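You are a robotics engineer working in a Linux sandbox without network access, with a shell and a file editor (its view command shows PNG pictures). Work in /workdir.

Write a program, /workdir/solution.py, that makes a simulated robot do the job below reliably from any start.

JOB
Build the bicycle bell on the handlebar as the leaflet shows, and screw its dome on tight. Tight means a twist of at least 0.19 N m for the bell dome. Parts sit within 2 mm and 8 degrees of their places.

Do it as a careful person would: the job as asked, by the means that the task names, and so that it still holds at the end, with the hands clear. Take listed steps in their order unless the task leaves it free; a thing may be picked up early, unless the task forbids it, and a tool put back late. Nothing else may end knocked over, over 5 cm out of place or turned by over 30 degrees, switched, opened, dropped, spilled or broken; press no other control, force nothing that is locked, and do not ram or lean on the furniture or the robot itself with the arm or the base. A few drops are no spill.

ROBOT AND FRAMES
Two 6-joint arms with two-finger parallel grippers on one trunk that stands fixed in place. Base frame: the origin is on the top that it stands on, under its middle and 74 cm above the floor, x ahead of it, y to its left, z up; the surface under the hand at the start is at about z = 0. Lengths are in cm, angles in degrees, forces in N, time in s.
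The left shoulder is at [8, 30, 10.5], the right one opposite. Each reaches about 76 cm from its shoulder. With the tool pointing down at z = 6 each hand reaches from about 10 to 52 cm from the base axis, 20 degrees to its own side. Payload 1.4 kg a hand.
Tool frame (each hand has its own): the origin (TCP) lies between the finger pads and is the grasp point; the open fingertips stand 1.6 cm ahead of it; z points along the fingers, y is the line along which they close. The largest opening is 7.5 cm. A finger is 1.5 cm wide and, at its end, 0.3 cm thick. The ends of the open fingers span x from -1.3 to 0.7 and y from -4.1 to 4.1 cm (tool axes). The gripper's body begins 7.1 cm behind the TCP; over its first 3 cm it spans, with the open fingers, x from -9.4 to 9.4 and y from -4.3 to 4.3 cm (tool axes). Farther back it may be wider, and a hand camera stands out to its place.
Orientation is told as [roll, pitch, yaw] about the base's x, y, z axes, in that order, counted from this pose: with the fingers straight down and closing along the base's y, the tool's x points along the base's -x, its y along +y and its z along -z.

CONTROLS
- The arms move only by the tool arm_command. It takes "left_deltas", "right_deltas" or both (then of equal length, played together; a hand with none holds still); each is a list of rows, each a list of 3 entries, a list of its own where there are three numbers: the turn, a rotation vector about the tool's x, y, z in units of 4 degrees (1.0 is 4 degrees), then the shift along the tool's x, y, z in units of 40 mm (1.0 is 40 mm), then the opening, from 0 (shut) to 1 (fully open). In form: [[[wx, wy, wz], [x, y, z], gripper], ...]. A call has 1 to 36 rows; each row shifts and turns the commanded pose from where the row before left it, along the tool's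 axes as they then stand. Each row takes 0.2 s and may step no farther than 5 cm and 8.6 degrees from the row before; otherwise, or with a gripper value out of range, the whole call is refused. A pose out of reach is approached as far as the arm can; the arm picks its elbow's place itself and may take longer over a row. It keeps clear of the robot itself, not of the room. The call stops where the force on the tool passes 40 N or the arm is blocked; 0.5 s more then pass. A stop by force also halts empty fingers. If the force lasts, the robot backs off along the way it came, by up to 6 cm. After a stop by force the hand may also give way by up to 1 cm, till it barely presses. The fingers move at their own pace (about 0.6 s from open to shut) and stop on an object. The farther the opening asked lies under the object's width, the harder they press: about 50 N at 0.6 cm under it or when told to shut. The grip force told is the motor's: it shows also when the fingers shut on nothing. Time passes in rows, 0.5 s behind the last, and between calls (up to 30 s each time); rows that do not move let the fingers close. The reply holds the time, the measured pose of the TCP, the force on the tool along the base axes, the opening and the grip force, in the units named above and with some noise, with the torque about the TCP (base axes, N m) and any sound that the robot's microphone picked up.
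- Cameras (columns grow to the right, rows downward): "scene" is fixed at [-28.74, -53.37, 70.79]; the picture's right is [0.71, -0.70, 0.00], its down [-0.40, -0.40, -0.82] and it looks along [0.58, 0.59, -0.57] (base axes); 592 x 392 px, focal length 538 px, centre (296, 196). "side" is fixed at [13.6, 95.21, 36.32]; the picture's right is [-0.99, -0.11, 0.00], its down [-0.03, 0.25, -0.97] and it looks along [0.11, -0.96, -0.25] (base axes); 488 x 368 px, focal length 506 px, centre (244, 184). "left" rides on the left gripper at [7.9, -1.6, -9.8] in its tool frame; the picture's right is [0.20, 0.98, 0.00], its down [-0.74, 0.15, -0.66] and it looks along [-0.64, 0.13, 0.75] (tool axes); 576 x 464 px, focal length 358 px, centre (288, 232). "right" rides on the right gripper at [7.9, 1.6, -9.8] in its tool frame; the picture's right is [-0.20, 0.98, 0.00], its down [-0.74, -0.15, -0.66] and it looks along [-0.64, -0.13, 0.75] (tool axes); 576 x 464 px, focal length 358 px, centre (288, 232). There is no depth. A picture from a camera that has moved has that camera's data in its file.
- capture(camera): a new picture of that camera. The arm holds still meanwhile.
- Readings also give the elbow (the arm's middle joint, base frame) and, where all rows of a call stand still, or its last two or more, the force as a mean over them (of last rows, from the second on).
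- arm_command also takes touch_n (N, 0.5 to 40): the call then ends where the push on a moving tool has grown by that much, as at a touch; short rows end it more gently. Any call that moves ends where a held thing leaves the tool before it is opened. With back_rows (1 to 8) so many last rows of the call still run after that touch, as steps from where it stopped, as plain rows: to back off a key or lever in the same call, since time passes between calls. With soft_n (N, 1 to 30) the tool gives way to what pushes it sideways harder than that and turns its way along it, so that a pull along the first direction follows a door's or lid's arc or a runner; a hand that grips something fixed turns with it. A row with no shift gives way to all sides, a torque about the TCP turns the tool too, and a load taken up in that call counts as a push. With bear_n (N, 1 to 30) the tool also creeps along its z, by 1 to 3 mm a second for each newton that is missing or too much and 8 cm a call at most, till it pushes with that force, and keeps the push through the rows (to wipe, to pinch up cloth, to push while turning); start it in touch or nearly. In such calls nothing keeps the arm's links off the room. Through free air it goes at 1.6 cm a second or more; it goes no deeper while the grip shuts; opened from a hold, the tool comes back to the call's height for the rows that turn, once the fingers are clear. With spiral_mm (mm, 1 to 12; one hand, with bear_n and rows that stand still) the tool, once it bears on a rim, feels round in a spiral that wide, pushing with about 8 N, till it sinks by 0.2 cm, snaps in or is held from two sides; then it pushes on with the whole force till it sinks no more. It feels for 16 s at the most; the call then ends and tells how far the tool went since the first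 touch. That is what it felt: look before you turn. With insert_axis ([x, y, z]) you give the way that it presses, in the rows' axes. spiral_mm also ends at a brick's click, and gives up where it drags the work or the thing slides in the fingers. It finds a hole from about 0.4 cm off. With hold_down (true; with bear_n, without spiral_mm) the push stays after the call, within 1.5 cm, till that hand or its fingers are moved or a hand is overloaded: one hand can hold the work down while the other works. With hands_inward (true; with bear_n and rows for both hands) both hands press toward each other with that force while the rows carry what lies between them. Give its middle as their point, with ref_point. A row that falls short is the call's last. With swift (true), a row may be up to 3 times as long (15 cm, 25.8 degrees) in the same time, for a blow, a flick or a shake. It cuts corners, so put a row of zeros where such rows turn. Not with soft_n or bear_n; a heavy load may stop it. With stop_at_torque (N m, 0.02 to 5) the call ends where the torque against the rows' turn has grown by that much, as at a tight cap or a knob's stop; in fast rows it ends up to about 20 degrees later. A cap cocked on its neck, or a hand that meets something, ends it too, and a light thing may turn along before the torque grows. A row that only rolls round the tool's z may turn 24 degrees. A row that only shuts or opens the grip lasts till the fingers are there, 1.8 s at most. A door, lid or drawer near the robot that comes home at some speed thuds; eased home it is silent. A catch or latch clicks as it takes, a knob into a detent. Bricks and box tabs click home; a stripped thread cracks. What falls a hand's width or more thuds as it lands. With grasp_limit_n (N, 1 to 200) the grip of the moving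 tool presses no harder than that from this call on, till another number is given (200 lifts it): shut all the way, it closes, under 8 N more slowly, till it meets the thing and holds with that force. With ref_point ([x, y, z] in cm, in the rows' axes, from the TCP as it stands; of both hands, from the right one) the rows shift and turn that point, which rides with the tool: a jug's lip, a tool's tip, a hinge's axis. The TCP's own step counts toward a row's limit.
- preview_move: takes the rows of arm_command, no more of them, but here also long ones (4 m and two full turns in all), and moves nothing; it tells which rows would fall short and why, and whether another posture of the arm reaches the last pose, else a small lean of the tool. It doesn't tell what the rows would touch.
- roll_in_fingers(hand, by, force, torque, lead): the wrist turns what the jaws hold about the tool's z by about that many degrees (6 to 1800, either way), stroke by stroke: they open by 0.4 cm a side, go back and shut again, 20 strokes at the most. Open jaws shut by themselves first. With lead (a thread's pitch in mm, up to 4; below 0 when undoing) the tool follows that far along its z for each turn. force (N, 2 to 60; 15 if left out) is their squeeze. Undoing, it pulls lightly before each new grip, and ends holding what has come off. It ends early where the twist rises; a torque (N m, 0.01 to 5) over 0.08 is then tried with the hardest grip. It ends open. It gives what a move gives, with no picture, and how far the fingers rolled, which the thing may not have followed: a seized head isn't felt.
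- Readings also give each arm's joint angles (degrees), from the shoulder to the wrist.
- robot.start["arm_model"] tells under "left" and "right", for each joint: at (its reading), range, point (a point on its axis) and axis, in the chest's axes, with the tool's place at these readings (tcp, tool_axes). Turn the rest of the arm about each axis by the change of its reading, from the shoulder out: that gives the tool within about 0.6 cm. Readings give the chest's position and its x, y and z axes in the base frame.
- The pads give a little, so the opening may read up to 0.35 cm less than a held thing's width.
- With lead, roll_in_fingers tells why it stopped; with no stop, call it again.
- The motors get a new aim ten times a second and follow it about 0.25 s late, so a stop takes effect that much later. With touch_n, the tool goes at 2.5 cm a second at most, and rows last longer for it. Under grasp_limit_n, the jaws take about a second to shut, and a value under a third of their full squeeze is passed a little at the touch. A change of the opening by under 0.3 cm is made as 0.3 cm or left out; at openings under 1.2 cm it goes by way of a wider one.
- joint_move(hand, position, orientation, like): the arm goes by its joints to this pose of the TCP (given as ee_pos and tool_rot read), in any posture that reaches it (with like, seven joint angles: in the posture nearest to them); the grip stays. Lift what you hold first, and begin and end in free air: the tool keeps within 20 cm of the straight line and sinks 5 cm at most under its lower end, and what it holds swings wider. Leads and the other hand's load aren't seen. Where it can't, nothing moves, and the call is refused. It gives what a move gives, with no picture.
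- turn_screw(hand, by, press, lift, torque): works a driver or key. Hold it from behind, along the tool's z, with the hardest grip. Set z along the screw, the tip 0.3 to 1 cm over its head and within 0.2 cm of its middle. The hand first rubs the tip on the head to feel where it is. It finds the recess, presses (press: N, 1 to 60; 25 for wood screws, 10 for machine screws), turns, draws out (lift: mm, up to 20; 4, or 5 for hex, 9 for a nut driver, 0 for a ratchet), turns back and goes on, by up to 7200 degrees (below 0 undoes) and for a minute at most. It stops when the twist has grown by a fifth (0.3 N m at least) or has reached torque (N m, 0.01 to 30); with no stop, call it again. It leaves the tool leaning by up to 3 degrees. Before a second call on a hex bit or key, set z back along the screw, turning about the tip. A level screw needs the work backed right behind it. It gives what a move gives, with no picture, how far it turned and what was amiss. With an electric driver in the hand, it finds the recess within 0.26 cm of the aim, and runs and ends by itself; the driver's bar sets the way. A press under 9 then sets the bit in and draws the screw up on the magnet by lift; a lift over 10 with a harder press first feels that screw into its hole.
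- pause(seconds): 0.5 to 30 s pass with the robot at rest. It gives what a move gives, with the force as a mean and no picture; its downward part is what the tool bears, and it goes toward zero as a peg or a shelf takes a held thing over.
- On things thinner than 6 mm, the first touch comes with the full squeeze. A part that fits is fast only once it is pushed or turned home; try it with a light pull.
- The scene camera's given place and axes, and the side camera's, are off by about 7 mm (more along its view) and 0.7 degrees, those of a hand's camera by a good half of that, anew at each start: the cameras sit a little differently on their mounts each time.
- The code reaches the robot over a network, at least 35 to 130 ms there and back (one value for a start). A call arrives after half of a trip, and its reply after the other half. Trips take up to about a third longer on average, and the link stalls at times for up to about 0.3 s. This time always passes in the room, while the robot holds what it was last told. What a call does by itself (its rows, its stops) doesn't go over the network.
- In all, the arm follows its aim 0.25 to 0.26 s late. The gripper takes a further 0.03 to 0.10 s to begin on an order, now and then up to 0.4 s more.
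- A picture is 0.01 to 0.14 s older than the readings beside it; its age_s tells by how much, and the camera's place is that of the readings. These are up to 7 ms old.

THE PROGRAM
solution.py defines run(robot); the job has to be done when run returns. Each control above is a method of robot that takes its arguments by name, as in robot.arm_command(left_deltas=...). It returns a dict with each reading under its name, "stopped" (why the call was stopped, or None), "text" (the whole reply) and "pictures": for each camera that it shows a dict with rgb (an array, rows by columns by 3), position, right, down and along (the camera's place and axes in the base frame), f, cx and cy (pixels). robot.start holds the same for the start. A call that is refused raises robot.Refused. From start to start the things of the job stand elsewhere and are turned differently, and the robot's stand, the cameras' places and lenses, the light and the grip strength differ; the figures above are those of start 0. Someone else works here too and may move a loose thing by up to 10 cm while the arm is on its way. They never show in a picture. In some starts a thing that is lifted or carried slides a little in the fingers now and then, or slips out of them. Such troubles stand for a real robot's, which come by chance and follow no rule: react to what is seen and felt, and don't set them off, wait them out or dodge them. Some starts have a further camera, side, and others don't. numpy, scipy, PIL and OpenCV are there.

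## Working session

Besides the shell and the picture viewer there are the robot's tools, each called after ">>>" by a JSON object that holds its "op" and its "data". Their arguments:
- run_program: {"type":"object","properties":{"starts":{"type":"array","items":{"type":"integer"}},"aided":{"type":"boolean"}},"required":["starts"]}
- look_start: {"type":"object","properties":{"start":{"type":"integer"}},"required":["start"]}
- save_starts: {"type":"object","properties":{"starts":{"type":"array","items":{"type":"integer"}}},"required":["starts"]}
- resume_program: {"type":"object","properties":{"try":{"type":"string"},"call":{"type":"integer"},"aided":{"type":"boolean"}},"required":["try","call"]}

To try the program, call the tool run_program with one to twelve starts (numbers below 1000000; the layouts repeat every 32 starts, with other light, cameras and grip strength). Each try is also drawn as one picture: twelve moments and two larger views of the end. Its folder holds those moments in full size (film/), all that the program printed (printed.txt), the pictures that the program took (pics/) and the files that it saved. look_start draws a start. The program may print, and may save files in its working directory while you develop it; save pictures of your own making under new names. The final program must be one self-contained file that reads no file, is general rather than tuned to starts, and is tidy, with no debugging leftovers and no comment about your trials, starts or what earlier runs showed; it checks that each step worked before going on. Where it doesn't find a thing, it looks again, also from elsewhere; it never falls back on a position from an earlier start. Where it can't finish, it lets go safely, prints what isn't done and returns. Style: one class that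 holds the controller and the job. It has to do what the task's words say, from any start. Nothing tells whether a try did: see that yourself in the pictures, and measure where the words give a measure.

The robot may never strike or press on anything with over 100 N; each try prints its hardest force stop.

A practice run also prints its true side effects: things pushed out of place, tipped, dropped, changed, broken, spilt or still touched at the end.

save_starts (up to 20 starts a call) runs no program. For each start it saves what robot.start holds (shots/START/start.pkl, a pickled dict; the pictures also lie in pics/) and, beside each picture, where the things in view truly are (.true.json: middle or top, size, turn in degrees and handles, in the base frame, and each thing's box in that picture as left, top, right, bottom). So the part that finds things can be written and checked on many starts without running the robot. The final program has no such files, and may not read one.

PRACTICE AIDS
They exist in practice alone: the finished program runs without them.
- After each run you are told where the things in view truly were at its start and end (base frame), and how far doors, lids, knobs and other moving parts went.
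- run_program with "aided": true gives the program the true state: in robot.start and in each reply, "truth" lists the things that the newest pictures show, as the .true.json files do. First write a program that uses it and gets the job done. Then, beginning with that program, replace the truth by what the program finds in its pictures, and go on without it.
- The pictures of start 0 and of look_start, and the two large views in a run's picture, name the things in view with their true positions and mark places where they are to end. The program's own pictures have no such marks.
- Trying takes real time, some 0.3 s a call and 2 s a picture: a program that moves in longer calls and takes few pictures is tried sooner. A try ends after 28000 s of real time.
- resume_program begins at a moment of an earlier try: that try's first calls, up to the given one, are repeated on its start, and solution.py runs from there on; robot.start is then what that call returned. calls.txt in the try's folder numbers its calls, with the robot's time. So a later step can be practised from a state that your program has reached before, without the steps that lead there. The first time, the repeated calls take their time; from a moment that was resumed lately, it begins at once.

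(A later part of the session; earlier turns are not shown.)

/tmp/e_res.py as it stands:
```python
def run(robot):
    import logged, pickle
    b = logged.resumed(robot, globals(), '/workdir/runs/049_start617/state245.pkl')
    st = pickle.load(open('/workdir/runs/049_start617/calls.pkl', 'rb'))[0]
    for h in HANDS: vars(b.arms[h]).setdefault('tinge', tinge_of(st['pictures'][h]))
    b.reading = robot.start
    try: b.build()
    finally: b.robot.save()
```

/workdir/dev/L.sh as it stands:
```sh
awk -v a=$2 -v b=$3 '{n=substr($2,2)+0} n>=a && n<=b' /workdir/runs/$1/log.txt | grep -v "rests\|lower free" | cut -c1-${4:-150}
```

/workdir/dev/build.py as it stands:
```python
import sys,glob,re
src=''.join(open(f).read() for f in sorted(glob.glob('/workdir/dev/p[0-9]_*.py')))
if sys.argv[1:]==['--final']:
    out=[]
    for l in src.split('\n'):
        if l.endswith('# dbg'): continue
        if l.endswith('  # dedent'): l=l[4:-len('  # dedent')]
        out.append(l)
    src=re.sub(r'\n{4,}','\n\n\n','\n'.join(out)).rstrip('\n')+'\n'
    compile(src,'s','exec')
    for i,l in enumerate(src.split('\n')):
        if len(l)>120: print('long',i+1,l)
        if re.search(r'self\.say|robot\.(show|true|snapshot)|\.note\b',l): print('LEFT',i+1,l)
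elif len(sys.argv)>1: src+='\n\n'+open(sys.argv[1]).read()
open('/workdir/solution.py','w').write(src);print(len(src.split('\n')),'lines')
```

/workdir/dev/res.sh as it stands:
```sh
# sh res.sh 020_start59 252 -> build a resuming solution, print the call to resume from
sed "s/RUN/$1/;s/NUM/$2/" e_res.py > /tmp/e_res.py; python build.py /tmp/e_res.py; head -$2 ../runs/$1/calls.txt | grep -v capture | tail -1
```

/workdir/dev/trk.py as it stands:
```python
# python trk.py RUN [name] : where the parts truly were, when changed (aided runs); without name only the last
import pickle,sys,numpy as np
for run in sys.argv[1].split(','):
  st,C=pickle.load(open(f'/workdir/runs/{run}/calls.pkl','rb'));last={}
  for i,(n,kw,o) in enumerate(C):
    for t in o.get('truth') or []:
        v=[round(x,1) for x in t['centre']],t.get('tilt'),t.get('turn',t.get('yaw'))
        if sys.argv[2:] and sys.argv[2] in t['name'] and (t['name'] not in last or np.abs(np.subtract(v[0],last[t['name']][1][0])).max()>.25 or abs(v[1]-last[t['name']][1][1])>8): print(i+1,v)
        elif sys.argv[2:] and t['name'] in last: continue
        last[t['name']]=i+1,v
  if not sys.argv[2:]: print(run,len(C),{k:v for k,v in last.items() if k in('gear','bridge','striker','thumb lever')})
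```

```bash
cd /workdir/dev; cat p5_job.py | sed -n 930,1310p
```

```text
            self.say('line up', height, miss)  # dbg
            if norm(miss[3:5]) < within and norm(miss[:3]) < 2:
                return
        if norm(miss[3:5]) > within + .25 or norm(miss[:3]) > 5:
            raise Trouble(f'the {held.name} could not be lined up')

    def on_pin(self, hand, seat):
        """Tells whether the held part has gone onto its pin.

        If it stands on the pin's top instead, its height there tells how far off its distance from the camera is.
        """
        pic, held = self.view_bell(hand), self.arms[hand].held
        miss, length = self.miss(hand, seat), PARTS[held.name].entry - seat[2, 3]
        sunk = length + miss[5]
        self.say('home?', miss)  # dbg
        if sunk > min(length / 2, .42):
            return miss[5] < .4 and norm(miss[3:5]) < .35
        ray = (pic.tool @ held.T - pic.T)[:3, 3]
        held.T = inv(pic.tool) @ shifted(pic.tool @ held.T, ray * np.clip(sunk, -.5, .5) / ray[2])
        return False

    def come_over(self, hand, seat):
        """Brings the held part down beside the post, till it is just over its pin."""
        held, bell = self.arms[hand].held, self.places['bell']
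        wide = shifted(seat, .4 * unit(seat[:3, 3] * [1, 1, 0]))
        self.go(hand, bell @ shifted(wide, Z * HOVER) @ inv(held.T))
        self.line_up(hand, wide, POST_TOP + .6, .2)
        self.move(hand, bell @ shifted(wide, Z * (PARTS[held.name].entry + .6 - seat[2, 3])) @ inv(held.T), .5)

    def come_down(self, hand, seat):
        """Lines the held part up with its pin and lowers it till it bears. Returns its height over the seat."""
        held = self.arms[hand].held
        self.line_up(hand, seat, PARTS[held.name].entry + .45, .07)
        self.robot.snapshot(self)  # dbg
        return self.lower(hand, self.places['bell'] @ seat @ inv(held.T), .5)

    def inspect(self, name, pic, *absent):
        """Measures how a part sits on its pin. Returns its turn and its height from the seat, or None if unseen.

        It doesn't count as seen there if it fits the picture clearly better when let off the pin.
        """
        part, body, screens = PARTS[name], in_hand(SHAPES[name]), self.placed(name, *absent)
        if name == 'dome' and any(self.inspect(under, pic, name) for under in ('bridge', 'striker')):
            return None
        seats = self.places['bell'] @ part.seat @ pose(np.outer(part.alike, Z))
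        seat = seats[norm(gap(seats, self.places[name])[:, :3], axis=1).argmin()]
        yaws = range(-80, 81, 20) if name in TURNING else (0,)
        starts = [shifted(seat, Z * height) @ pose(Z * yaw)
                  for height in np.arange(0, part.entry - part.seat[2, 3], .4) for yaw in yaws]
        found = max((fit(body, T, pic, [2, 2, 10, .02, .02, .15], WIDE[1:], screens) for T in starts),
                    key=lambda found: found.match * min(found.share, .2))
        off, astray = gap(found.T, seat), fit(body, found.T, pic, [20, 20, 20, .4, .4, .3], WIDE[2:] + NARROW, screens)
        self.say('inspect', name, found.match, found.share, off, astray.match)  # dbg
        self.robot.show(pic, [(name, found.T), ('bell', self.places['bell'])], 'seated')  # dbg
        is_possible = norm(off[3:5]) < .2 and (name == 'dome' or off[5] > -.25) and (name in TURNING or abs(off[2]) < 4)
        if found.match > max(part.match, astray.match - .15) and found.share > .15 and is_possible:
            self.places[name] = nudged(seat, off * [0, 0, name in TURNING, 0, 0, off[5] > .15])
            return NS(seat=seat, turn=off[2] * (name in TURNING), height=off[5])

    def views_of(self, name):
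        """Yields pictures of a part on the bell: from where the hand is, then from the places that show it best."""
        pic, place, views = self.look(self.active), self.places[name], []
        if self.anchor('bell', pic, ADRIFT):
            yield pic
        for hand, arm in self.arms.items():
            tools = pose(np.outer(range(0, 360, 30), Z), place[:3, 3] * [1, 1, 0] + Z * 14) @ DOWN
            for tool in tools[(inverse(arm, tools)[1] > 3) & (self.room(hand, tools, WIDEST) > 1)]:
                arm.lens.T = tool @ arm.mount
                share = edges(SHAPES[name], place, arm.lens, [(OPEN_HAND, tool), *self.placed(name)]).share
                views.append(NS(hand=hand, tool=tool, share=share))
        for _ in range(4):
            view = max(views, key=lambda view: view.share / (1 + self.repeats(view.tool)))
            self.aim(view.hand, view.tool)
            yield self.view_bell(view.hand)

    def confirm(self, name):
        """Inspects a part till more pictures have shown it on its pin than not."""
        votes = 0
        for pic in self.views_of(name):
            found = self.inspect(name, pic)
            votes += 1 if found else -1
            if votes > 0:
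                return found
        raise Trouble(f'the {name} is not on its pin')

    def take_seated(self, name, hand, taking, width):
        """Takes hold of a part that is on its pin."""
        tool = self.places[name] @ taking
        self.tried.append(tool)
        self.doubt_parts()
        self.arms[hand].opening = width + NEAR
        self.go(hand, drawn(tool, HOVER))
        for distance in (HOVER, 1.5):
            self.settle(hand, drawn(tool, distance), .08)
            self.view_bell(hand)
        self.take(name, NS(hand=hand, taking=taking, grasp=taking, width=width))

    def grasp_seated(self, name, goal):
        """Takes hold of a part on its pin in such a way that it can be moved to the goal. Returns the hand."""
        part, here = PARTS[name], self.places[name]
        effort = np.array([self.efforts(hand, name, np.array([here, goal]), (0, NEAR)).max(0) for hand in HANDS])
        h, spin, g = np.unravel_index((effort + 1.5 * ~part.grasps.seats).argmin(), effort.shape)
        self.say('grasp seated', name, HANDS[h], effort.min(), part.grasps.widths[g])  # dbg
        if effort.min() > 30:
            raise Trouble(f'there is no room to take hold of the {name}')
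        self.take_seated(name, HANDS[h], pose(Z * part.alike[spin]) @ part.grasps.tools[g], part.grasps.widths[g])
        return HANDS[h]

    def reseat(self, name, seat, anew):
        """Turns a part that is on its pin to its place and lets it down, or else puts it on anew."""
        here = self.places[name]
        hand = self.grasp_seated(name, seat)
        if anew:
            self.move(hand, shifted(self.tool(hand), Z * HOVER), .7)
            return self.fit_on(hand, seat)
        held, level = self.arms[hand].held, shifted(seat, Z * (here - seat)[2, 3])
        try:
            self.follow(hand, between(here, level, 1., 3.) @ inv(held.T))
            self.lower(hand, seat @ inv(held.T))
        finally:
            self.let_go(hand)

    def set_right(self, name):
        """Makes sure that a part sits down on its seat and points the right way."""
        was_high, is_topmost = False, name == self.assembled()[-1]
        for _ in range(5):
            found = self.confirm(name)
            is_high = found.height > .17 and is_topmost
            if abs(found.turn) < (3.5 if is_topmost else 4.5) and not is_high:
                return
            self.reseat(name, found.seat, is_high and was_high)
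            was_high = is_high and not was_high
        raise Trouble(f'the {name} does not stay in its place')

    def fit_on(self, hand, place):
        """Puts the held part on its pin and leaves it there."""
        held, seat = self.arms[hand].held, inv(self.places['bell']) @ place
        self.doubt_parts()
        self.come_over(hand, seat)
        for aside in (0, 0, .1, -.1, 0, .17, -.17):  # along the tool's x, of which its camera tells least
            self.come_down(hand, shifted(seat, aside * (seat @ inv(held.T))[:3, 0] * [1, 1, 0]))
            if self.on_pin(hand, seat):
                return self.let_go(hand)
            rise = self.miss(hand, seat)[5] + PARTS[held.name].entry + .75 - seat[2, 3]
            self.move(hand, shifted(self.tool(hand), Z * rise), .5)
        raise Trouble(f'the {held.name} would not go on')

    # -- screwing

    def stroke(self, hand, from_above=False):
        """The hand's poses on the dome, clockwise, over the longest arc that it can turn.

        If it is to come from above, the arc begins where the arm reaches high enough for that.
        """
        arm, dome = self.arms[hand], PARTS['dome']
        tools = self.places['bell'] @ pose(np.outer(range(360, -360, -7), Z)) @ dome.seat @ dome.grasps.tools[0]
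        low, lifted, high = (inverse(arm, shifted(tools, Z * height))[1] for height in (0, LIFT, HOVER))
        free = (np.minimum(low, lifted) > 4) & (self.room(hand, tools, 2 * DOME_RADIUS + NEAR, *PARTS) > 0)
        k = max(np.split(np.arange(len(tools)), np.flatnonzero(~free)), key=len)[1:]
        return tools[k[from_above * np.r_[np.minimum(high[k], 4), -90].argmax():]]

    def round_post(self, hand, turns):
        """The tool's poses when it is turned clockwise about the post by these angles."""
        bell = self.places['bell']
        return bell @ pose(np.outer(turns, -Z)) @ inv(bell) @ self.tool(hand)

    def is_fast(self, hand):
        """Tries with a light pull whether the held part is fast."""
        low, pulled = self.tool(hand)[2, 3], 0
        for _ in range(14):
            self.move(hand, shifted(self.tool(hand), Z * .25))
            if self.tool(hand)[2, 3] > low + .4:
                return False
            pulled += .25 * (self.reading[hand + '_force'][2] < 0)
            if self.reading[hand + '_force'][2] < -5:
                break
        self.say('fast', pulled, self.tool(hand)[2, 3] - low, self.reading[hand + '_force'][2])  # dbg
        self.move(hand, shifted(self.tool(hand), -Z * pulled))
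        return True

    def start_thread(self, hand, stroke):
        """Turns the dome a little while pressing it on the post, and makes sure that the thread has taken."""
        self.stay(hand, 2, bear_n=7)
        self.follow(hand, self.round_post(hand, 7 * np.arange(1, min(len(stroke), 15))), bear_n=7, stop_at_torque=.3)
        self.say('start', self.miss(hand, PARTS['dome'].seat)[3:], self.reading[hand + '_force'], self.reading[hand + '_wrist_torque'])  # dbg
        if not self.is_fast(hand):
            raise Trouble('the thread of the dome has not taken')

    def grip_anew(self, hand, stroke):
        """Opens the fingers, turns back, and grips the dome again."""
        self.grip(hand, 2 * DOME_RADIUS + NEAR)
        back = shifted(stroke[self.along(hand, stroke)::-1], Z * LIFT)
        self.follow(hand, np.r_[between(self.tool(hand), back[0], .5), back])
        self.settle(hand, stroke[0], .1, 3)
        self.say('regrip', gap(stroke[0], self.tool(hand)))  # dbg
        self.grip(hand, 0, grasp_limit_n=25)
        if abs(self.width(hand) + .15 - 2 * DOME_RADIUS) > .4:
            raise Trouble('the fingers missed the dome')

    def tighten(self, hand):
        """Turns on in small steps, and tells whether the twist has got well over what is asked."""
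        twists = [0]
        for _ in range(30):
            self.follow(hand, self.round_post(hand, [1.5] * 4))
            twists.append(self.reading[hand + '_wrist_torque'][2])
            self.dome_twist = np.mean(twists[-2:])
            if self.dome_twist >= 2 * TIGHT:
                self.say('twists', np.array(twists))  # dbg
                return True

    def set_dome_on(self, hand):
        """Sets the held dome on the post, and starts its thread."""
        stroke = self.stroke(hand, True)
        if len(stroke) < 5:
            raise Trouble(f'the {hand} hand cannot turn the dome')
        seat = inv(self.places['bell']) @ stroke[0] @ inv(PARTS['dome'].grasps.tools[0])
        self.doubt_parts()
        self.come_over(hand, seat)
        if self.come_down(hand, seat) > .6:
            raise Trouble('the dome rests on something')
        self.start_thread(hand, stroke)

    def retake_dome(self):
        """Takes hold of the dome on the post, and makes sure that its thread has taken. Returns the hand."""
        hand = max(HANDS, key=lambda hand: len(self.stroke(hand, True)))
        stroke = self.stroke(hand, True)
        self.take_seated('dome', hand, inv(self.places['dome']) @ stroke[0], 2 * DOME_RADIUS)
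        self.start_thread(hand, stroke)
        return hand

    def screw_tight(self, hand):
        """Screws the started dome down, stroke by stroke, and leaves it."""
        self.arms[hand].held, self.places['dome'] = None, self.places['bell'] @ PARTS['dome'].seat
        self.robot.snapshot(self)  # dbg
        stroke = self.stroke(hand)
        turned = 7 * self.along(hand, stroke)
        while turned < 6 * 360:
            self.grip_anew(hand, stroke)
            stopped = self.follow(hand, stroke[1:], stop_at_torque=.18)
            turned += 7 * max(self.along(hand, stroke), 4)
            self.say('stroke', turned, self.reading[hand + '_force'], self.reading[hand + '_wrist_torque'])  # dbg
            if stopped:
                self.grip_anew(hand, stroke)
                if self.tighten(hand):
                    self.checked = set(PARTS) - {'lever'}
                    self.grip(hand, 2 * DOME_RADIUS + NEAR)
                    return self.draw_back(hand)
        raise Trouble('the dome does not get tight')

    # -- the job

    def is_on_pin(self, name):
        if name not in self.places:
            return False
        off = gap(self.places[name], self.places['bell'] @ PARTS[name].seat)
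        return norm(off[3:5]) < .2 and abs(off[5]) < PARTS[name].entry and self.places[name][2, 2] > .95

    def assembled(self):
        """The parts that are on their pins, up to the first one that isn't."""
        return list(takewhile(self.is_on_pin, PARTS))

    def doubt_parts(self):
        """Has the parts on the bell checked again, as far as a tight dome doesn't shut them in."""
        self.checked -= {'lever'} if 'dome' in self.checked else set(PARTS)

    def check(self, name):
        if name != 'dome':
            self.set_right(name)
            self.checked |= {name, 'gear'} if name == 'bridge' else {name}  # the bridge keeps the gear on its pin
        else:
            self.screw_tight(self.retake_dome())

    def take_off(self, name):
        """Lays a part on the table that lies astray on the bell, or is in the way of an earlier one."""
        if 'dome' in self.checked:
            raise Failure('the lever is not to be seen in its place under the dome')
        self.doubt_parts()
        if self.is_on_pin(name):
            hand = self.grasp_seated(name, self.places[name])
            self.move(hand, shifted(self.tool(hand), Z * HOVER), .7)
        else:
            hand = self.pick(name).hand
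        self.put_down(hand, self.resting_place(hand))

    def advance(self, name):
        """Takes a part one leg nearer to its seat."""
        leg = self.pick(name)
        if leg.hands_over:
            self.hand_over(leg.hand)
        elif not leg.seats:
            self.put_down(leg.hand, leg.goal)
        elif name != 'dome':
            self.fit_on(leg.hand, leg.goal)
        else:
            self.set_dome_on(leg.hand)
            self.screw_tight(leg.hand)

    def proceed(self):
        """Does what is due next, and tells whether the job is done."""
        self.robot.snapshot(self)  # dbg
        for name in PARTS:
            if name not in self.places:
                self.find_again(name)
        on = self.assembled()
        missing = list(PARTS)[len(on):]
        due = ([(self.take_off, name) for name in missing[::-1] if self.over_bell(self.places[name])]
               + [(self.check, name) for name in CHECKS if name in on and name not in self.checked]
               + [(self.advance, name) for name in missing])
        for step, name in due[:1]:
            self.say('==', step.__name__, name)  # dbg
            try:
                step(name)
            except TROUBLES:
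                self.last_known[name] = self.places.pop(name, self.tool(self.active))
                self.doubt_parts()
                raise
        return not due

    def free_hands(self):
        """Draws the hands out of the work, and lays down what one of them still holds."""
        for hand, arm in sorted(self.arms.items(), key=lambda item: bool(item[1].held)):
            is_stuck = self.reading[hand + '_force'][2] < -12
            if is_stuck or not self.holds(hand):
                arm.held = None
            if not arm.parked:
                if not arm.held:
                    self.grip(hand, self.width(hand) + .15 + RELEASE)
                if self.arms[partner(hand)].held:
                    self.move(hand, backed(self.tool(hand), HOVER), .7)
                elif self.tool(hand)[2, 3] < 12:
                    self.draw_back(hand)
            if arm.held:
                self.put_down(hand, self.resting_place(hand))

    def persist(self, step, tries):
        """Repeats a step till it tells that it is through. A trouble costs three tries, and the hands are freed."""
        trouble = None
        while tries > 0:
            try:
                if trouble:
                    self.free_hands()
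                if step():
                    return
                trouble, tries = None, tries - 1
            except TROUBLES as caught:
                self.say('TROUBLE', caught if isinstance(caught, Trouble) else __import__('traceback').format_exc())  # dbg
                trouble, tries = caught, tries - 3
        raise Failure(trouble or 'the parts do not stay in their places')

    def withdraw(self):
        self.free_hands()
        for hand in sorted(HANDS, key=lambda hand: hand != self.active):
            self.park(hand)
        return True

    def build(self):
        try:
            if not self.places:  # dbg
                for hand in HANDS:  # dedent
                    self.move(hand, shifted(self.tool(hand), [-10, 0, 3]), 3)  # dedent
                self.persist(self.survey, 9)  # dedent
            self.persist(self.proceed, 100)
            print(f'The bell is built; the twist on its dome was read as {self.dome_twist:.2f} N m.')
        except (Failure, Trouble) as failure:
            undone = [f'{"check" if name in self.assembled() else "fit"} the {name}'
                      for name in PARTS if name not in self.checked]
            print(f'Stopped: {failure}. Still to do: {", ".join(undone)}.')
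        try:
            self.persist(self.withdraw, 9)
        except Failure as failure:
            print(f'The hands are not clear: {failure}.')


def run(robot):
    robot = __import__('logged').Logged(robot, globals())  # dbg
    try:  # dbg
        BellBuilder(robot).build()  # dedent
    finally: robot.save()  # dbg
```

```bash
cd /workdir/dev; sh res.sh 049_start617 245; cat e_res.py; ls ../runs/049_start617 | head -40; sed -n 235,250p ../runs/049_start617/calls.txt
```

```text
2041 lines
245 374.0 s arm_command
def run(robot):
    import logged, pickle
    b = logged.resumed(robot, globals(), '/workdir/runs/RUN/stateNUM.pkl')
    st = pickle.load(open('/workdir/runs/RUN/calls.pkl', 'rb'))[0]
    for h in HANDS: vars(b.arms[h]).setdefault('tinge', tinge_of(st['pictures'][h]))
    b.reading = robot.start
    try: b.build()
    finally: b.robot.save()
calls.pkl
calls.txt
film
film.png
log.txt
pics
printed.txt
show0.png
show1.png
show2.png
show3.png
solution.py
state111.pkl
state126.pkl
state127.pkl
state162.pkl
state177.pkl
state178.pkl
state179.pkl
state216.pkl
state227.pkl
state235.pkl
state245.pkl
state246.pkl
state247.pkl
state28.pkl
state358.pkl
state375.pkl
state404.pkl
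state423.pkl
state473.pkl
state545.pkl
state559.pkl
state600.pkl
state63.pkl
state653.pkl
state697.pkl
state698.pkl
state699.pkl
state72.pkl
235 364.4 s capture
236 365.8 s arm_command
237 366.6 s arm_command
238 367.4 s arm_command
239 368.2 s arm_command
240 369.0 s arm_command
241 369.8 s arm_command
242 370.6 s arm_command
243 370.7 s capture
244 372.1 s arm_command
245 374.0 s arm_command
246 374.1 s capture
247 374.6 s capture
248 384.6 s arm_command
249 384.7 s capture
250 403.7 s arm_command
```

>>> {"op": "resume_program", "data": {"try": "049_start617", "call": 245, "aided": true}}

```text
start 617: the program ran to its end; ended at 914 s after 335 calls; force stops 0; side effects: none; picture: runs/050_start617/film.png
truly, at the start (base frame, cm): thumb lever middle [37.1, -1.9, 0.7], turned -112.0 degrees; gear middle [20.8, 17.8, 2.0], turned -99.0 degrees; bridge middle [13.9, 11.3, 2.2], turned -99.0 degrees; striker middle [14.4, 24.2, 0.8], turned -88.0 degrees; bell dome middle [19.1, -0.8, 1.3], turned 41.0 degrees; bell leaflet middle [56.4, 11.0, 13.3], turned -74.0 degrees; bell parts board middle [17.3, 14.3, 1.1], turned -99.0 degrees
truly, at the end (base frame, cm): thumb lever middle [28.1, -11.7, 7.9], turned -90.0 degrees; gear middle [30.5, -9.6, 7.6], turned 80.0 degrees; bridge middle [29.5, -10.5, 8.3], turned 43.0 degrees; striker middle [30.6, -11.0, 8.4], turned 90.0 degrees; bell dome middle [30.5, -11.0, 9.1], turned -127.0 degrees; bell parts board middle [17.1, 14.1, 1.1], turned -98.0 degrees; blue plug middle [20.2, 70.0, 0.8], turned 0.0 degrees; bell leaflet middle [56.4, 11.0, 13.3], turned -74.0 degrees; white plug middle [11.2, 70.1, 0.6], turned 0.0 degrees
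 399.1 #254 TROUBLE the bridge is not on its pin
The bell is built; the twist on its dome was read as 0.43 N m.
```

```bash
cd /workdir/dev; rm -f ../runs/049_*/state*.pkl ../runs/050_*/state*.pkl; python build.py
```

```text
2031 lines
```

>>> {"op": "run_program", "data": {"starts": [617,626,627,628,629,630,631,632,633,634,635,636], "aided": true}}

```text
start 617: the program ran to its end; ended at 950 s after 571 calls; force stops 0; side effects: none; picture: runs/051_start617/film.png
truly, at the start (base frame, cm): thumb lever middle [37.1, -1.9, 0.7], turned -112.0 degrees; gear middle [20.8, 17.8, 2.0], turned -99.0 degrees; bridge middle [13.9, 11.3, 2.2], turned -99.0 degrees; striker middle [14.4, 24.2, 0.8], turned -88.0 degrees; bell dome middle [19.1, -0.8, 1.3], turned 41.0 degrees; bell leaflet middle [56.4, 11.0, 13.3], turned -74.0 degrees; bell parts board middle [17.3, 14.3, 1.1], turned -99.0 degrees
truly, at the end (base frame, cm): thumb lever middle [28.1, -11.8, 7.9], turned -87.0 degrees; gear middle [30.5, -9.7, 7.6], turned -82.0 degrees; bridge middle [29.5, -10.5, 8.3], turned -138.0 degrees; striker middle [30.5, -11.0, 8.4], turned 90.0 degrees; bell dome middle [30.5, -11.0, 9.1], turned -128.0 degrees; bell parts board middle [17.0, 13.1, 1.1], turned -96.0 degrees; blue plug middle [20.2, 70.0, 0.8], turned 0.0 degrees; white plug middle [11.2, 70.1, 0.6], turned 0.0 degrees; bell leaflet middle [56.4, 11.0, 13.3], turned -74.0 degrees
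 680.0 #427 TROUBLE a finger has come down on something by the dome
The bell is built; the twist on its dome was read as 0.38 N m.

start 626: the program ran to its end; ended at 566 s after 396 calls; force stops 0; side effects: none; picture: runs/051_start626/film.png
truly, at the start (base frame, cm): thumb lever middle [39.6, 28.0, 0.7], turned -179.0 degrees; gear middle [31.3, 23.8, 2.0], turned -91.0 degrees; bridge middle [25.4, 16.4, 2.2], turned -91.0 degrees; striker middle [37.4, 3.0, 0.7], turned 74.0 degrees; bell dome middle [44.2, -24.4, 1.3], turned 9.0 degrees; bell parts board middle [28.2, 19.9, 1.1], turned -91.0 degrees; bell leaflet middle [59.2, 6.2, 13.3], turned -81.0 degrees
truly, at the end (base frame, cm): thumb lever middle [28.1, -6.7, 7.9], turned -90.0 degrees; gear middle [30.5, -4.7, 7.6], turned -124.0 degrees; bridge middle [29.6, -5.5, 8.3], turned -137.0 degrees; striker middle [30.5, -6.0, 8.4], turned 90.0 degrees; bell dome middle [30.5, -6.0, 9.1], turned -89.0 degrees; bell parts board middle [28.2, 19.8, 1.1], turned -91.0 degrees
The bell is built; the twist on its dome was read as 0.41 N m.

start 627: the program ran to its end; ended at 903 s after 629 calls; force stops 0; side effects: none; picture: runs/051_start627/film.png
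truly, at the start (base frame, cm): thumb lever middle [24.1, 9.4, 0.7], turned 164.0 degrees; gear middle [51.9, 28.7, 2.0], turned -137.0 degrees; bridge middle [42.5, 27.8, 2.2], turned -137.0 degrees; striker middle [51.4, 38.9, 0.7], turned -47.0 degrees; bell dome middle [9.4, 12.5, 1.3], turned -99.0 degrees; bell parts board middle [47.0, 28.2, 1.1], turned -137.0 degrees; bell leaflet middle [70.1, 6.3, 13.3], turned -141.0 degrees
truly, at the end (base frame, cm): thumb lever middle [29.2, 10.7, 7.9], turned -134.0 degrees; striker middle [31.5, 9.6, 8.4], turned 46.0 degrees; bell dome middle [31.5, 9.5, 9.1], turned -3.0 degrees; bell parts board middle [47.0, 28.2, 1.1], turned -137.0 degrees
 299.2 #211 TROUBLE the bridge is not on its pin
The bell is built; the twist on its dome was read as 0.42 N m.

start 628: the program ran to its end; ended at 645 s after 425 calls; force stops 0; side effects: none; picture: runs/051_start628/film.png
truly, at the start (base frame, cm): thumb lever middle [36.3, 1.2, 0.7], turned 76.0 degrees; gear middle [27.9, 19.7, 2.0], turned -117.0 degrees; bridge middle [19.3, 15.6, 2.2], turned -117.0 degrees; striker middle [25.6, -0.1, 0.6], turned -121.0 degrees; bell dome middle [37.9, -35.1, 1.3], turned -120.0 degrees; bell leaflet middle [54.0, 25.8, 13.3], turned -96.0 degrees; bell parts board middle [23.4, 17.5, 1.1], turned -117.0 degrees
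truly, at the end (base frame, cm): thumb lever middle [28.1, -6.8, 7.9], turned -91.0 degrees; gear middle [30.5, -4.7, 7.6], turned -130.0 degrees; bridge middle [29.6, -5.5, 8.3], turned -137.0 degrees; striker middle [30.4, -6.0, 8.4], turned 90.0 degrees; bell dome middle [30.5, -6.0, 9.1], turned -46.0 degrees; bell parts board middle [23.4, 17.5, 1.1], turned -117.0 degrees; bell leaflet middle [54.0, 25.8, 13.3], turned -96.0 degrees; blue plug middle [20.2, 75.0, 0.8], turned 0.0 degrees; white plug middle [11.2, 75.1, 0.6], turned 0.0 degrees
The bell is built; the twist on its dome was read as 0.40 N m.

start 629: the program ran to its end; ended at 659 s after 470 calls; force stops 0; side effects: none; picture: runs/051_start629/film.png
truly, at the start (base frame, cm): thumb lever middle [20.2, 11.8, 0.7], turned 32.0 degrees; gear middle [31.7, 27.5, 2.0], turned -90.0 degrees; bridge middle [25.9, 20.0, 2.2], turned -90.0 degrees; striker middle [18.0, 24.2, 0.7], turned 128.0 degrees; bell dome middle [27.1, -7.4, 1.3], turned 93.0 degrees; bell parts board middle [28.7, 23.5, 1.1], turned -90.0 degrees; bell leaflet middle [49.9, 12.6, 13.3], turned -86.0 degrees
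truly, at the end (base frame, cm): thumb lever middle [28.1, -1.8, 7.9], turned -90.0 degrees; gear middle [30.5, 0.4, 7.6], turned 75.0 degrees; bridge middle [29.6, -0.5, 8.3], turned -138.0 degrees; striker middle [30.5, -1.0, 8.4], turned -91.0 degrees; bell dome middle [30.5, -1.0, 9.1], turned -2.0 degrees; bell parts board middle [28.7, 23.5, 1.1], turned -90.0 degrees; bell leaflet middle [49.9, 12.6, 13.3], turned -86.0 degrees
The bell is built; the twist on its dome was read as 0.41 N m.

start 630: the program ran to its end; ended at 537 s after 369 calls; force stops 0; side effects: none; picture: runs/051_start630/film.png
truly, at the start (base frame, cm): thumb lever middle [20.6, 8.4, 0.7], turned 173.0 degrees; gear middle [34.3, 22.5, 2.0], turned -82.0 degrees; bridge middle [29.6, 14.3, 2.2], turned -82.0 degrees; striker middle [42.9, 10.5, 0.7], turned -40.0 degrees; bell dome middle [27.8, -26.3, 1.3], turned -31.0 degrees; bell parts board middle [31.9, 18.1, 1.1], turned -82.0 degrees; bell leaflet middle [59.2, 12.5, 13.3], turned -96.0 degrees
truly, at the end (base frame, cm): thumb lever middle [28.1, -6.8, 7.9], turned -89.0 degrees; gear middle [30.5, -4.7, 7.6], turned -110.0 degrees; bridge middle [29.6, -5.5, 8.3], turned -138.0 degrees; striker middle [30.5, -6.0, 8.4], turned -90.0 degrees; bell dome middle [30.5, -6.0, 9.1], turned -134.0 degrees; bell parts board middle [31.8, 18.1, 1.1], turned -82.0 degrees; blue plug middle [20.2, 75.0, 0.8], turned 0.0 degrees; bell leaflet middle [59.2, 12.5, 13.3], turned -96.0 degrees; white plug middle [11.2, 75.1, 0.6], turned 0.0 degrees
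The bell is built; the twist on its dome was read as 0.48 N m.

start 631: the program ran to its end; ended at 696 s after 458 calls; force stops 0; side effects: none; picture: runs/051_start631/film.png
truly, at the start (base frame, cm): thumb lever middle [34.0, -2.7, 1.1], turned 29.0 degrees; gear middle [21.5, 10.3, 2.0], turned -85.0 degrees; bridge middle [16.4, 2.2, 2.2], turned -85.0 degrees; striker middle [38.4, -12.2, 0.7], turned 52.0 degrees; bell dome middle [34.3, -31.5, 1.3], turned 85.0 degrees; bell leaflet middle [54.3, 10.0, 13.3], turned -92.0 degrees; bell parts board middle [18.9, 6.0, 1.1], turned -85.0 degrees
truly, at the end (base frame, cm): thumb lever middle [28.1, -16.8, 7.9], turned -90.0 degrees; gear middle [30.5, -14.7, 7.6], turned 9.0 degrees; bridge middle [29.6, -15.5, 8.3], turned 42.0 degrees; striker middle [30.5, -16.0, 8.4], turned 90.0 degrees; bell dome middle [30.5, -16.0, 9.1], turned -164.0 degrees; bell parts board middle [18.9, 6.0, 1.1], turned -85.0 degrees; bell leaflet middle [54.3, 10.0, 13.3], turned -92.0 degrees
The bell is built; the twist on its dome was read as 0.39 N m.

start 632: the program ran to its end; ended at 1850 s after 623 calls; force stops 0; side effects: none; picture: runs/051_start632/film.png
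truly, at the start (base frame, cm): thumb lever middle [20.1, -6.0, 0.7], turned -113.0 degrees; gear middle [18.4, 15.0, 2.0], turned -100.0 degrees; bridge middle [11.4, 8.7, 2.2], turned -100.0 degrees; striker middle [29.3, -3.1, 0.7], turned -91.0 degrees; bell dome middle [15.8, -15.9, 1.3], turned 31.0 degrees; bell leaflet middle [48.0, 7.8, 13.3], turned -102.0 degrees; bell parts board middle [14.8, 11.6, 1.1], turned -100.0 degrees
truly, at the end (base frame, cm): thumb lever middle [23.1, -6.8, 7.9], turned -88.0 degrees; gear middle [25.5, -4.6, 7.6], turned 91.0 degrees; bridge middle [24.6, -5.5, 8.3], turned -136.0 degrees; striker middle [35.4, -1.1, 0.6], turned -75.0 degrees; bell dome middle [15.8, -15.9, 1.3], turned 31.0 degrees; bell parts board middle [14.8, 11.6, 1.1], turned -100.0 degrees; bell leaflet middle [48.0, 7.8, 13.3], turned -102.0 degrees; blue plug middle [15.2, 75.0, 0.8], turned 0.0 degrees
   [210 arm_command] STOP stopped in row 30 (right hand): the held thing left the tool; the commanded pose is now the measured one []
 332.6 #210 TROUBLE the striker has slipped out of the fingers
 359.5 #221 TROUBLE the striker lies out of reach
 449.0 #247 TROUBLE the striker lies out of reach
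 492.7 #260 TROUBLE the striker lies out of reach
 562.3 #279 TROUBLE the striker lies out of reach
 628.2 #295 TROUBLE the striker lies out of reach
 748.9 #323 TROUBLE the striker lies out of reach
 845.4 #352 TROUBLE the striker lies out of reach
 915.6 #374 TROUBLE the striker lies out of reach
 989.0 #394 TROUBLE the striker lies out of reach
1095.8 #423 TROUBLE the striker lies out of reach
1156.1 #436 TROUBLE the striker lies out of reach
1230.8 #455 TROUBLE the striker lies out of reach
1451.2 #509 TROUBLE the striker lies out of reach
1544.3 #537 TROUBLE the striker lies out of reach
1615.1 #560 TROUBLE the striker lies out of reach
1709.1 #586 TROUBLE the striker lies out of reach
1801.5 #610 TROUBLE the striker lies out of reach
1834.0 #621 TROUBLE the striker lies out of reach
Stopped: the striker lies out of reach. Still to do: check the lever, check the gear, check the bridge, fit the striker, fit the dome.

start 633: the program ran to its end; ended at 610 s after 405 calls; force stops 0; side effects: none; picture: runs/051_start633/film.png
truly, at the start (base frame, cm): thumb lever middle [14.7, 10.1, 0.7], turned 82.0 degrees; gear middle [28.5, 11.5, 2.0], turned -90.0 degrees; bridge middle [22.7, 4.0, 2.2], turned -90.0 degrees; striker middle [34.6, 15.6, 0.7], turned 137.0 degrees; bell dome middle [22.3, -48.6, 1.3], turned -160.0 degrees; bell leaflet middle [48.7, 5.4, 13.3], turned -92.0 degrees; bell parts board middle [25.5, 7.5, 1.1], turned -90.0 degrees; blue plug middle [15.2, 65.0, 0.8], turned 0.0 degrees
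truly, at the end (base frame, cm): thumb lever middle [23.1, -16.8, 7.9], turned -89.0 degrees; gear middle [25.5, -14.7, 7.6], turned 165.0 degrees; bridge middle [24.5, -15.5, 8.3], turned -137.0 degrees; striker middle [25.5, -16.0, 8.4], turned -88.0 degrees; bell dome middle [25.5, -16.0, 9.1], turned -25.0 degrees; bell parts board middle [25.5, 7.3, 1.1], turned -90.0 degrees; white plug middle [6.2, 65.1, 0.6], turned 0.0 degrees; bell leaflet middle [48.7, 5.4, 13.3], turned -92.0 degrees
The bell is built; the twist on its dome was read as 0.46 N m.

start 634: the program ran to its end; ended at 814 s after 560 calls; force stops 0; side effects: none; picture: runs/051_start634/film.png
truly, at the start (base frame, cm): thumb lever middle [26.2, 18.3, 0.7], turned -70.0 degrees; gear middle [24.0, 12.1, 2.0], turned -98.0 degrees; bridge middle [17.2, 5.4, 2.2], turned -98.0 degrees; striker middle [20.5, -14.2, 0.7], turned -58.0 degrees; bell dome middle [20.8, -35.1, 1.3], turned -75.0 degrees; bell leaflet middle [51.7, 11.5, 13.3], turned -86.0 degrees; bell parts board middle [20.5, 8.5, 1.1], turned -98.0 degrees
truly, at the end (base frame, cm): thumb lever middle [28.1, -16.8, 7.9], turned -89.0 degrees; gear middle [30.5, -14.7, 7.6], turned 13.0 degrees; bridge middle [29.6, -15.5, 8.3], turned 43.0 degrees; striker middle [30.5, -16.0, 8.4], turned 90.0 degrees; bell dome middle [30.5, -16.0, 9.1], turned 139.0 degrees; bell parts board middle [20.5, 8.5, 1.1], turned -98.0 degrees; bell leaflet middle [51.7, 11.5, 13.3], turned -86.0 degrees
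 390.4 #292 TROUBLE a finger has come down on something by the striker
 432.4 #324 TROUBLE a finger has come down on something by the striker
The bell is built; the twist on its dome was read as 0.53 N m.

start 635: the program ran to its end; ended at 593 s after 393 calls; force stops 0; side effects: none; picture: runs/051_start635/film.png
truly, at the start (base frame, cm): thumb lever middle [17.1, -10.4, 0.7], turned 62.0 degrees; gear middle [18.9, 16.0, 2.0], turned -74.0 degrees; bridge middle [15.4, 7.2, 2.2], turned -74.0 degrees; striker middle [24.8, -12.8, 0.7], turned 109.0 degrees; bell dome middle [40.1, -24.8, 1.3], turned 9.0 degrees; bell leaflet middle [56.6, 11.6, 13.3], turned -84.0 degrees; bell parts board middle [17.1, 11.4, 1.1], turned -74.0 degrees
truly, at the end (base frame, cm): thumb lever middle [28.1, -11.8, 7.9], turned -87.0 degrees; gear middle [30.5, -9.6, 7.6], turned 162.0 degrees; bridge middle [29.5, -10.5, 8.3], turned -138.0 degrees; striker middle [30.4, -11.0, 8.4], turned 90.0 degrees; bell dome middle [30.5, -11.0, 9.1], turned 57.0 degrees; bell parts board middle [17.1, 11.3, 1.1], turned -74.0 degrees; bell leaflet middle [56.6, 11.6, 13.3], turned -84.0 degrees
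   [50 arm_command] STOP stopped in row 9 (right hand): the held thing left the tool; the commanded pose is now the measured one []
 106.2 #50 TROUBLE the lever has slipped out of the fingers
The bell is built; the twist on its dome was read as 0.42 N m.

start 636: the program ran to its end; ended at 560 s after 371 calls; force stops 0; side effects: none; picture: runs/051_start636/film.png
truly, at the start (base frame, cm): thumb lever middle [36.6, 1.7, 0.7], turned 175.0 degrees; gear middle [33.3, 24.1, 2.0], turned -117.0 degrees; bridge middle [24.7, 20.1, 2.2], turned -117.0 degrees; striker middle [19.5, 5.0, 0.7], turned 136.0 degrees; bell dome middle [35.9, -29.2, 1.3], turned 24.0 degrees; bell leaflet middle [55.7, 23.8, 13.3], turned -96.0 degrees; bell parts board middle [28.8, 21.9, 1.1], turned -117.0 degrees
truly, at the end (base frame, cm): thumb lever middle [28.1, -6.8, 7.9], turned -89.0 degrees; gear middle [30.5, -4.7, 7.6], turned 62.0 degrees; bridge middle [29.5, -5.5, 8.3], turned -137.0 degrees; striker middle [30.4, -6.0, 8.4], turned 91.0 degrees; bell dome middle [30.5, -6.0, 9.1], turned -83.0 degrees; bell parts board middle [28.8, 21.9, 1.1], turned -117.0 degrees; bell leaflet middle [55.7, 23.8, 13.3], turned -96.0 degrees
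The bell is built; the twist on its dome was read as 0.40 N m.
```

```bash
cd /workdir/dev; sh L.sh 051_start632 195 262 200 | cut -c1-220 | head -90; python trk.py 051_start632 striker | tail -12
```

```text
 274.9 #195 anchor bell 0.53 0.61 [ 0.05 -0.13 -0.34  0.07 -0.12 -0.03]
 274.9 #195 inspect bridge 0.81 0.67 [-1.36 -0.21  1.49 -0.02  0.01 -0.05] 0.91
 274.9 #195 == check lever
 274.9 #196 anchor bell 0.54 0.6 [ 0.01 -0.01 -0.01 -0.   -0.   -0.  ]
 274.9 #196 inspect lever 0.74 0.54 [ 0.34 -3.37 -0.71 -0.04  0.02  0.03] 0.79
 274.9 #196 == advance striker
 274.9 #196 plan striker right stop 38 total 14.0 efforts 12.51 0.11 pick [-0.   -0.   -0.46 29.27 -3.11  2.6 ] put [  0.    -0.   -90.    40.   -29.56   2.6 ] w 4.29
 290.1 #198 anchor bell 0.42 0.63 [ 0.01  0.02  0.01  0.02 -0.03  0.19]
 290.1 #198 spotted striker 0.83 0.92 [ -0.99  -0.07 -90.66  29.16  -3.13   0.29]
 290.1 #198 plan striker right stop 38 total 14.45 efforts 12.97 0.11 pick [-0.    0.   -0.66 29.22 -2.92  2.6 ] put [  0.    -0.   -90.    40.   -29.56   2.6 ] w 4.29
 290.1 #198 drag striker 40.0 6.48 left 4.23 [ 2.    3.46 -0.  ] [ -19.87  -11.47 -118.71   30.42   -0.73    1.79]
 290.1 #198 tight route [4.82 4.82 1.56 1.51 1.56 1.52 1.51 1.51 1.51 1.51 1.51 1.51]
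 290.1 #198 bent 2 0.35 38
 314.3 #201 anchor bell 0.45 0.69 [-0.06  0.02  0.06 -0.07 -0.01 -0.  ]
 314.3 #201 hover striker [ 0.81  0.82 -0.61  0.54 -0.19 -0.05 -0.01  0.08] 0.51 [-0.08  0.02 -0.06  0.11 -0.08  0.09]
 314.3 #201 no touch
 317.9 #203 close striker [0.79 0.79] 0.31 [-0.01 -0.02 -0.15  0.01  0.08  0.  ]
 317.9 #203 true TRUE dz -0.02 free 0.07 tilt 0
 323.4 #208 grip 4.13 54.7
 323.4 #208 off [-0.   -0.   -0.   -0.06  0.   -0.08]
 325.1 #209 tight route [26.11 25.58 21.98 17.01 12.15  2.17 20.67 20.67 20.67 17.13 12.25  2.25]
 325.1 #209 bent 5 0.3 82
 332.6 #210 TROUBLE the striker has slipped out of the fingers
 339.0 #213 anchor bell 0.27 0.69 [ 0.04  0.01  0.32  0.06 -0.3   0.08]
 339.0 #213 spotted striker 0.61 0.82 [ 68.86 -52.46 -61.85  36.06  -0.75   0.36]
 339.0 #213 == check bridge
 339.0 #214 anchor bell 0.34 0.66 [ 0.55  0.42 -0.43 -0.09  0.33 -0.21]
 339.0 #214 inspect bridge 0.44 0.43 [-0.23  0.17  0.35  0.   -0.    0.15] 0.48
 343.8 #216 anchor bell 0.58 0.83 [0.37 0.13 0.04 0.03 0.02 0.04]
 343.8 #216 inspect bridge 0.91 0.9 [-1.65  1.59  0.92  0.01  0.    0.04] 0.92
 346.8 #218 anchor bell 0.65 0.85 [ 0.14 -0.28 -0.1   0.11 -0.02  0.04]
 346.8 #218 inspect bridge 0.94 0.93 [-1.64  1.8   1.14  0.01  0.    0.06] 0.95
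 346.8 #218 == check lever
 346.8 #219 anchor bell 0.64 0.85 [-0.01  0.    0.   -0.    0.    0.  ]
 346.8 #219 inspect lever 0.76 0.66 [ 2.4  -3.65  0.57 -0.02 -0.02  0.16] 0.78
 346.8 #219 == advance striker
 346.8 #219 no plan 15990.03 7974.37
 359.5 #221 anchor bell 0.34 0.57 [ 0.01  0.    0.17 -0.08 -0.05  0.16]
 359.5 #221 spotted striker 0.5 0.91 [ 66.12 -55.1  -63.77  36.05  -0.79   0.37]
 359.5 #221 no plan 554.89 552.1
 359.5 #221 drag striker inf 60.0 inf inf inf 
 359.5 #221 TROUBLE the striker lies out of reach
 372.0 #224 anchor bell 0.55 0.05 [ 0.02  0.   -0.17  0.08  0.09  0.14]
 372.0 #224 spotted striker 0.66 0.61 [ 71.69 -53.59 -61.07  36.22  -0.66   0.59]
 372.0 #224 == check bridge
 372.0 #225 anchor bell 0.57 0.05 [ 0.22  0.15 -0.06  0.11  0.09  0.1 ]
 379.3 #227 anchor bell 0.56 0.73 [ 0.23  0.22  0.22  0.17 -0.05 -0.05]
 379.3 #227 inspect bridge 0.9 0.73 [-1.32 -0.39  2.16 -0.    0.02 -0.  ] 0.92
 379.3 #227 == check lever
 379.3 #228 anchor bell 0.55 0.72 [ 0.13  0.12  0.1   0.01 -0.   -0.  ]
 379.3 #228 inspect lever 0.77 0.57 [ 1.84 -3.64  0.02 -0.03  0.    0.01] 0.78
 379.3 #228 == advance striker
 379.3 #228 no plan 2070.87 2068.08
 389.7 #230 anchor bell 0.55 0.26 [ 0.    0.   -0.27  0.14  0.19  0.09]
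 399.3 #232 anchor bell 0.28 0.79 [ 0.04  0.02  0.2   0.15 -0.32  0.21]
 412.2 #235 anchor bell 0.59 0.07 [ 0.04 -0.01 -0.49 -0.23 -0.15  0.06]
 418.5 #237 anchor bell 0.51 0.48 [-0.01 -0.01  0.6   0.11 -0.08  0.21]
 431.4 #241 anchor bell 0.62 0.48 [-0.   -0.01 -0.43  0.24 -0.23 -0.05]
 449.0 #247 anchor bell 0.53 0.22 [-0.    0.    0.55  0.13  0.04 -0.01]
 449.0 #247 spotted striker 0.55 0.84 [ 72.33 -56.19 -57.94  36.09  -1.03   0.38]
 449.0 #247 no plan 357420.16 1583.23
 449.0 #247 drag striker inf 60.0 inf inf inf 
 449.0 #247 TROUBLE the striker lies out of reach
 460.0 #250 anchor bell 0.54 0.34 [-0.    0.02  0.15  0.06  0.    0.04]
 460.0 #250 spotted striker 0.61 0.94 [ 71.2  -55.69 -59.37  36.02  -0.77   0.65]
 460.0 #250 == check bridge
 460.0 #251 anchor bell 0.53 0.33 [-0.6   0.64 -0.1   0.02  0.07  0.14]
 460.0 #251 inspect bridge 0.96 0.08 [ 0.05 -0.03 -0.58  0.    0.   -0.02] 0.94
 472.6 #254 anchor bell 0.58 0.86 [ 0.36  0.44 -0.01  0.01 -0.03  0.05]
 472.6 #254 inspect bridge 0.89 0.86 [-1.67  1.27  0.85  0.02  0.    0.04] 0.89
 477.3 #256 anchor bell 0.65 0.88 [-0.24 -0.03 -0.32  0.1  -0.02  0.04]
 477.3 #256 inspect bridge 0.91 0.85 [-1.05  1.    1.89 -0.   -0.01  0.03] 0.91
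 477.3 #256 == check lever
 477.3 #257 anchor bell 0.65 0.87 [ 0.01 -0.14  0.01 -0.    0.   -0.  ]
 477.3 #257 inspect lever 0.79 0.66 [ 1.95 -2.99  0.4  -0.01 -0.03  0.09] 0.79
 477.3 #257 == advance striker
 477.3 #257 no plan 25023.79 5708.55
 492.7 #260 anchor bell 0.49 0.38 [-0.01 -0.   -0.37 -0.16 -0.04  0.11]
 492.7 #260 spotted striker 0.5 0.87 [52.03 72.39 88.02 33.97 -1.67  0.34]
 492.7 #260 no plan 2084.36 2079.24
 492.7 #260 drag striker inf 60.0 inf inf inf 
 492.7 #260 TROUBLE the striker lies out of reach
1 ([29.3, -3.1, 0.7], 0, -91.0)
209 ([29.4, -3.0, 3.6], 1, -91.0)
210 ([35.4, -1.1, 0.6], 90, -75.0)
```

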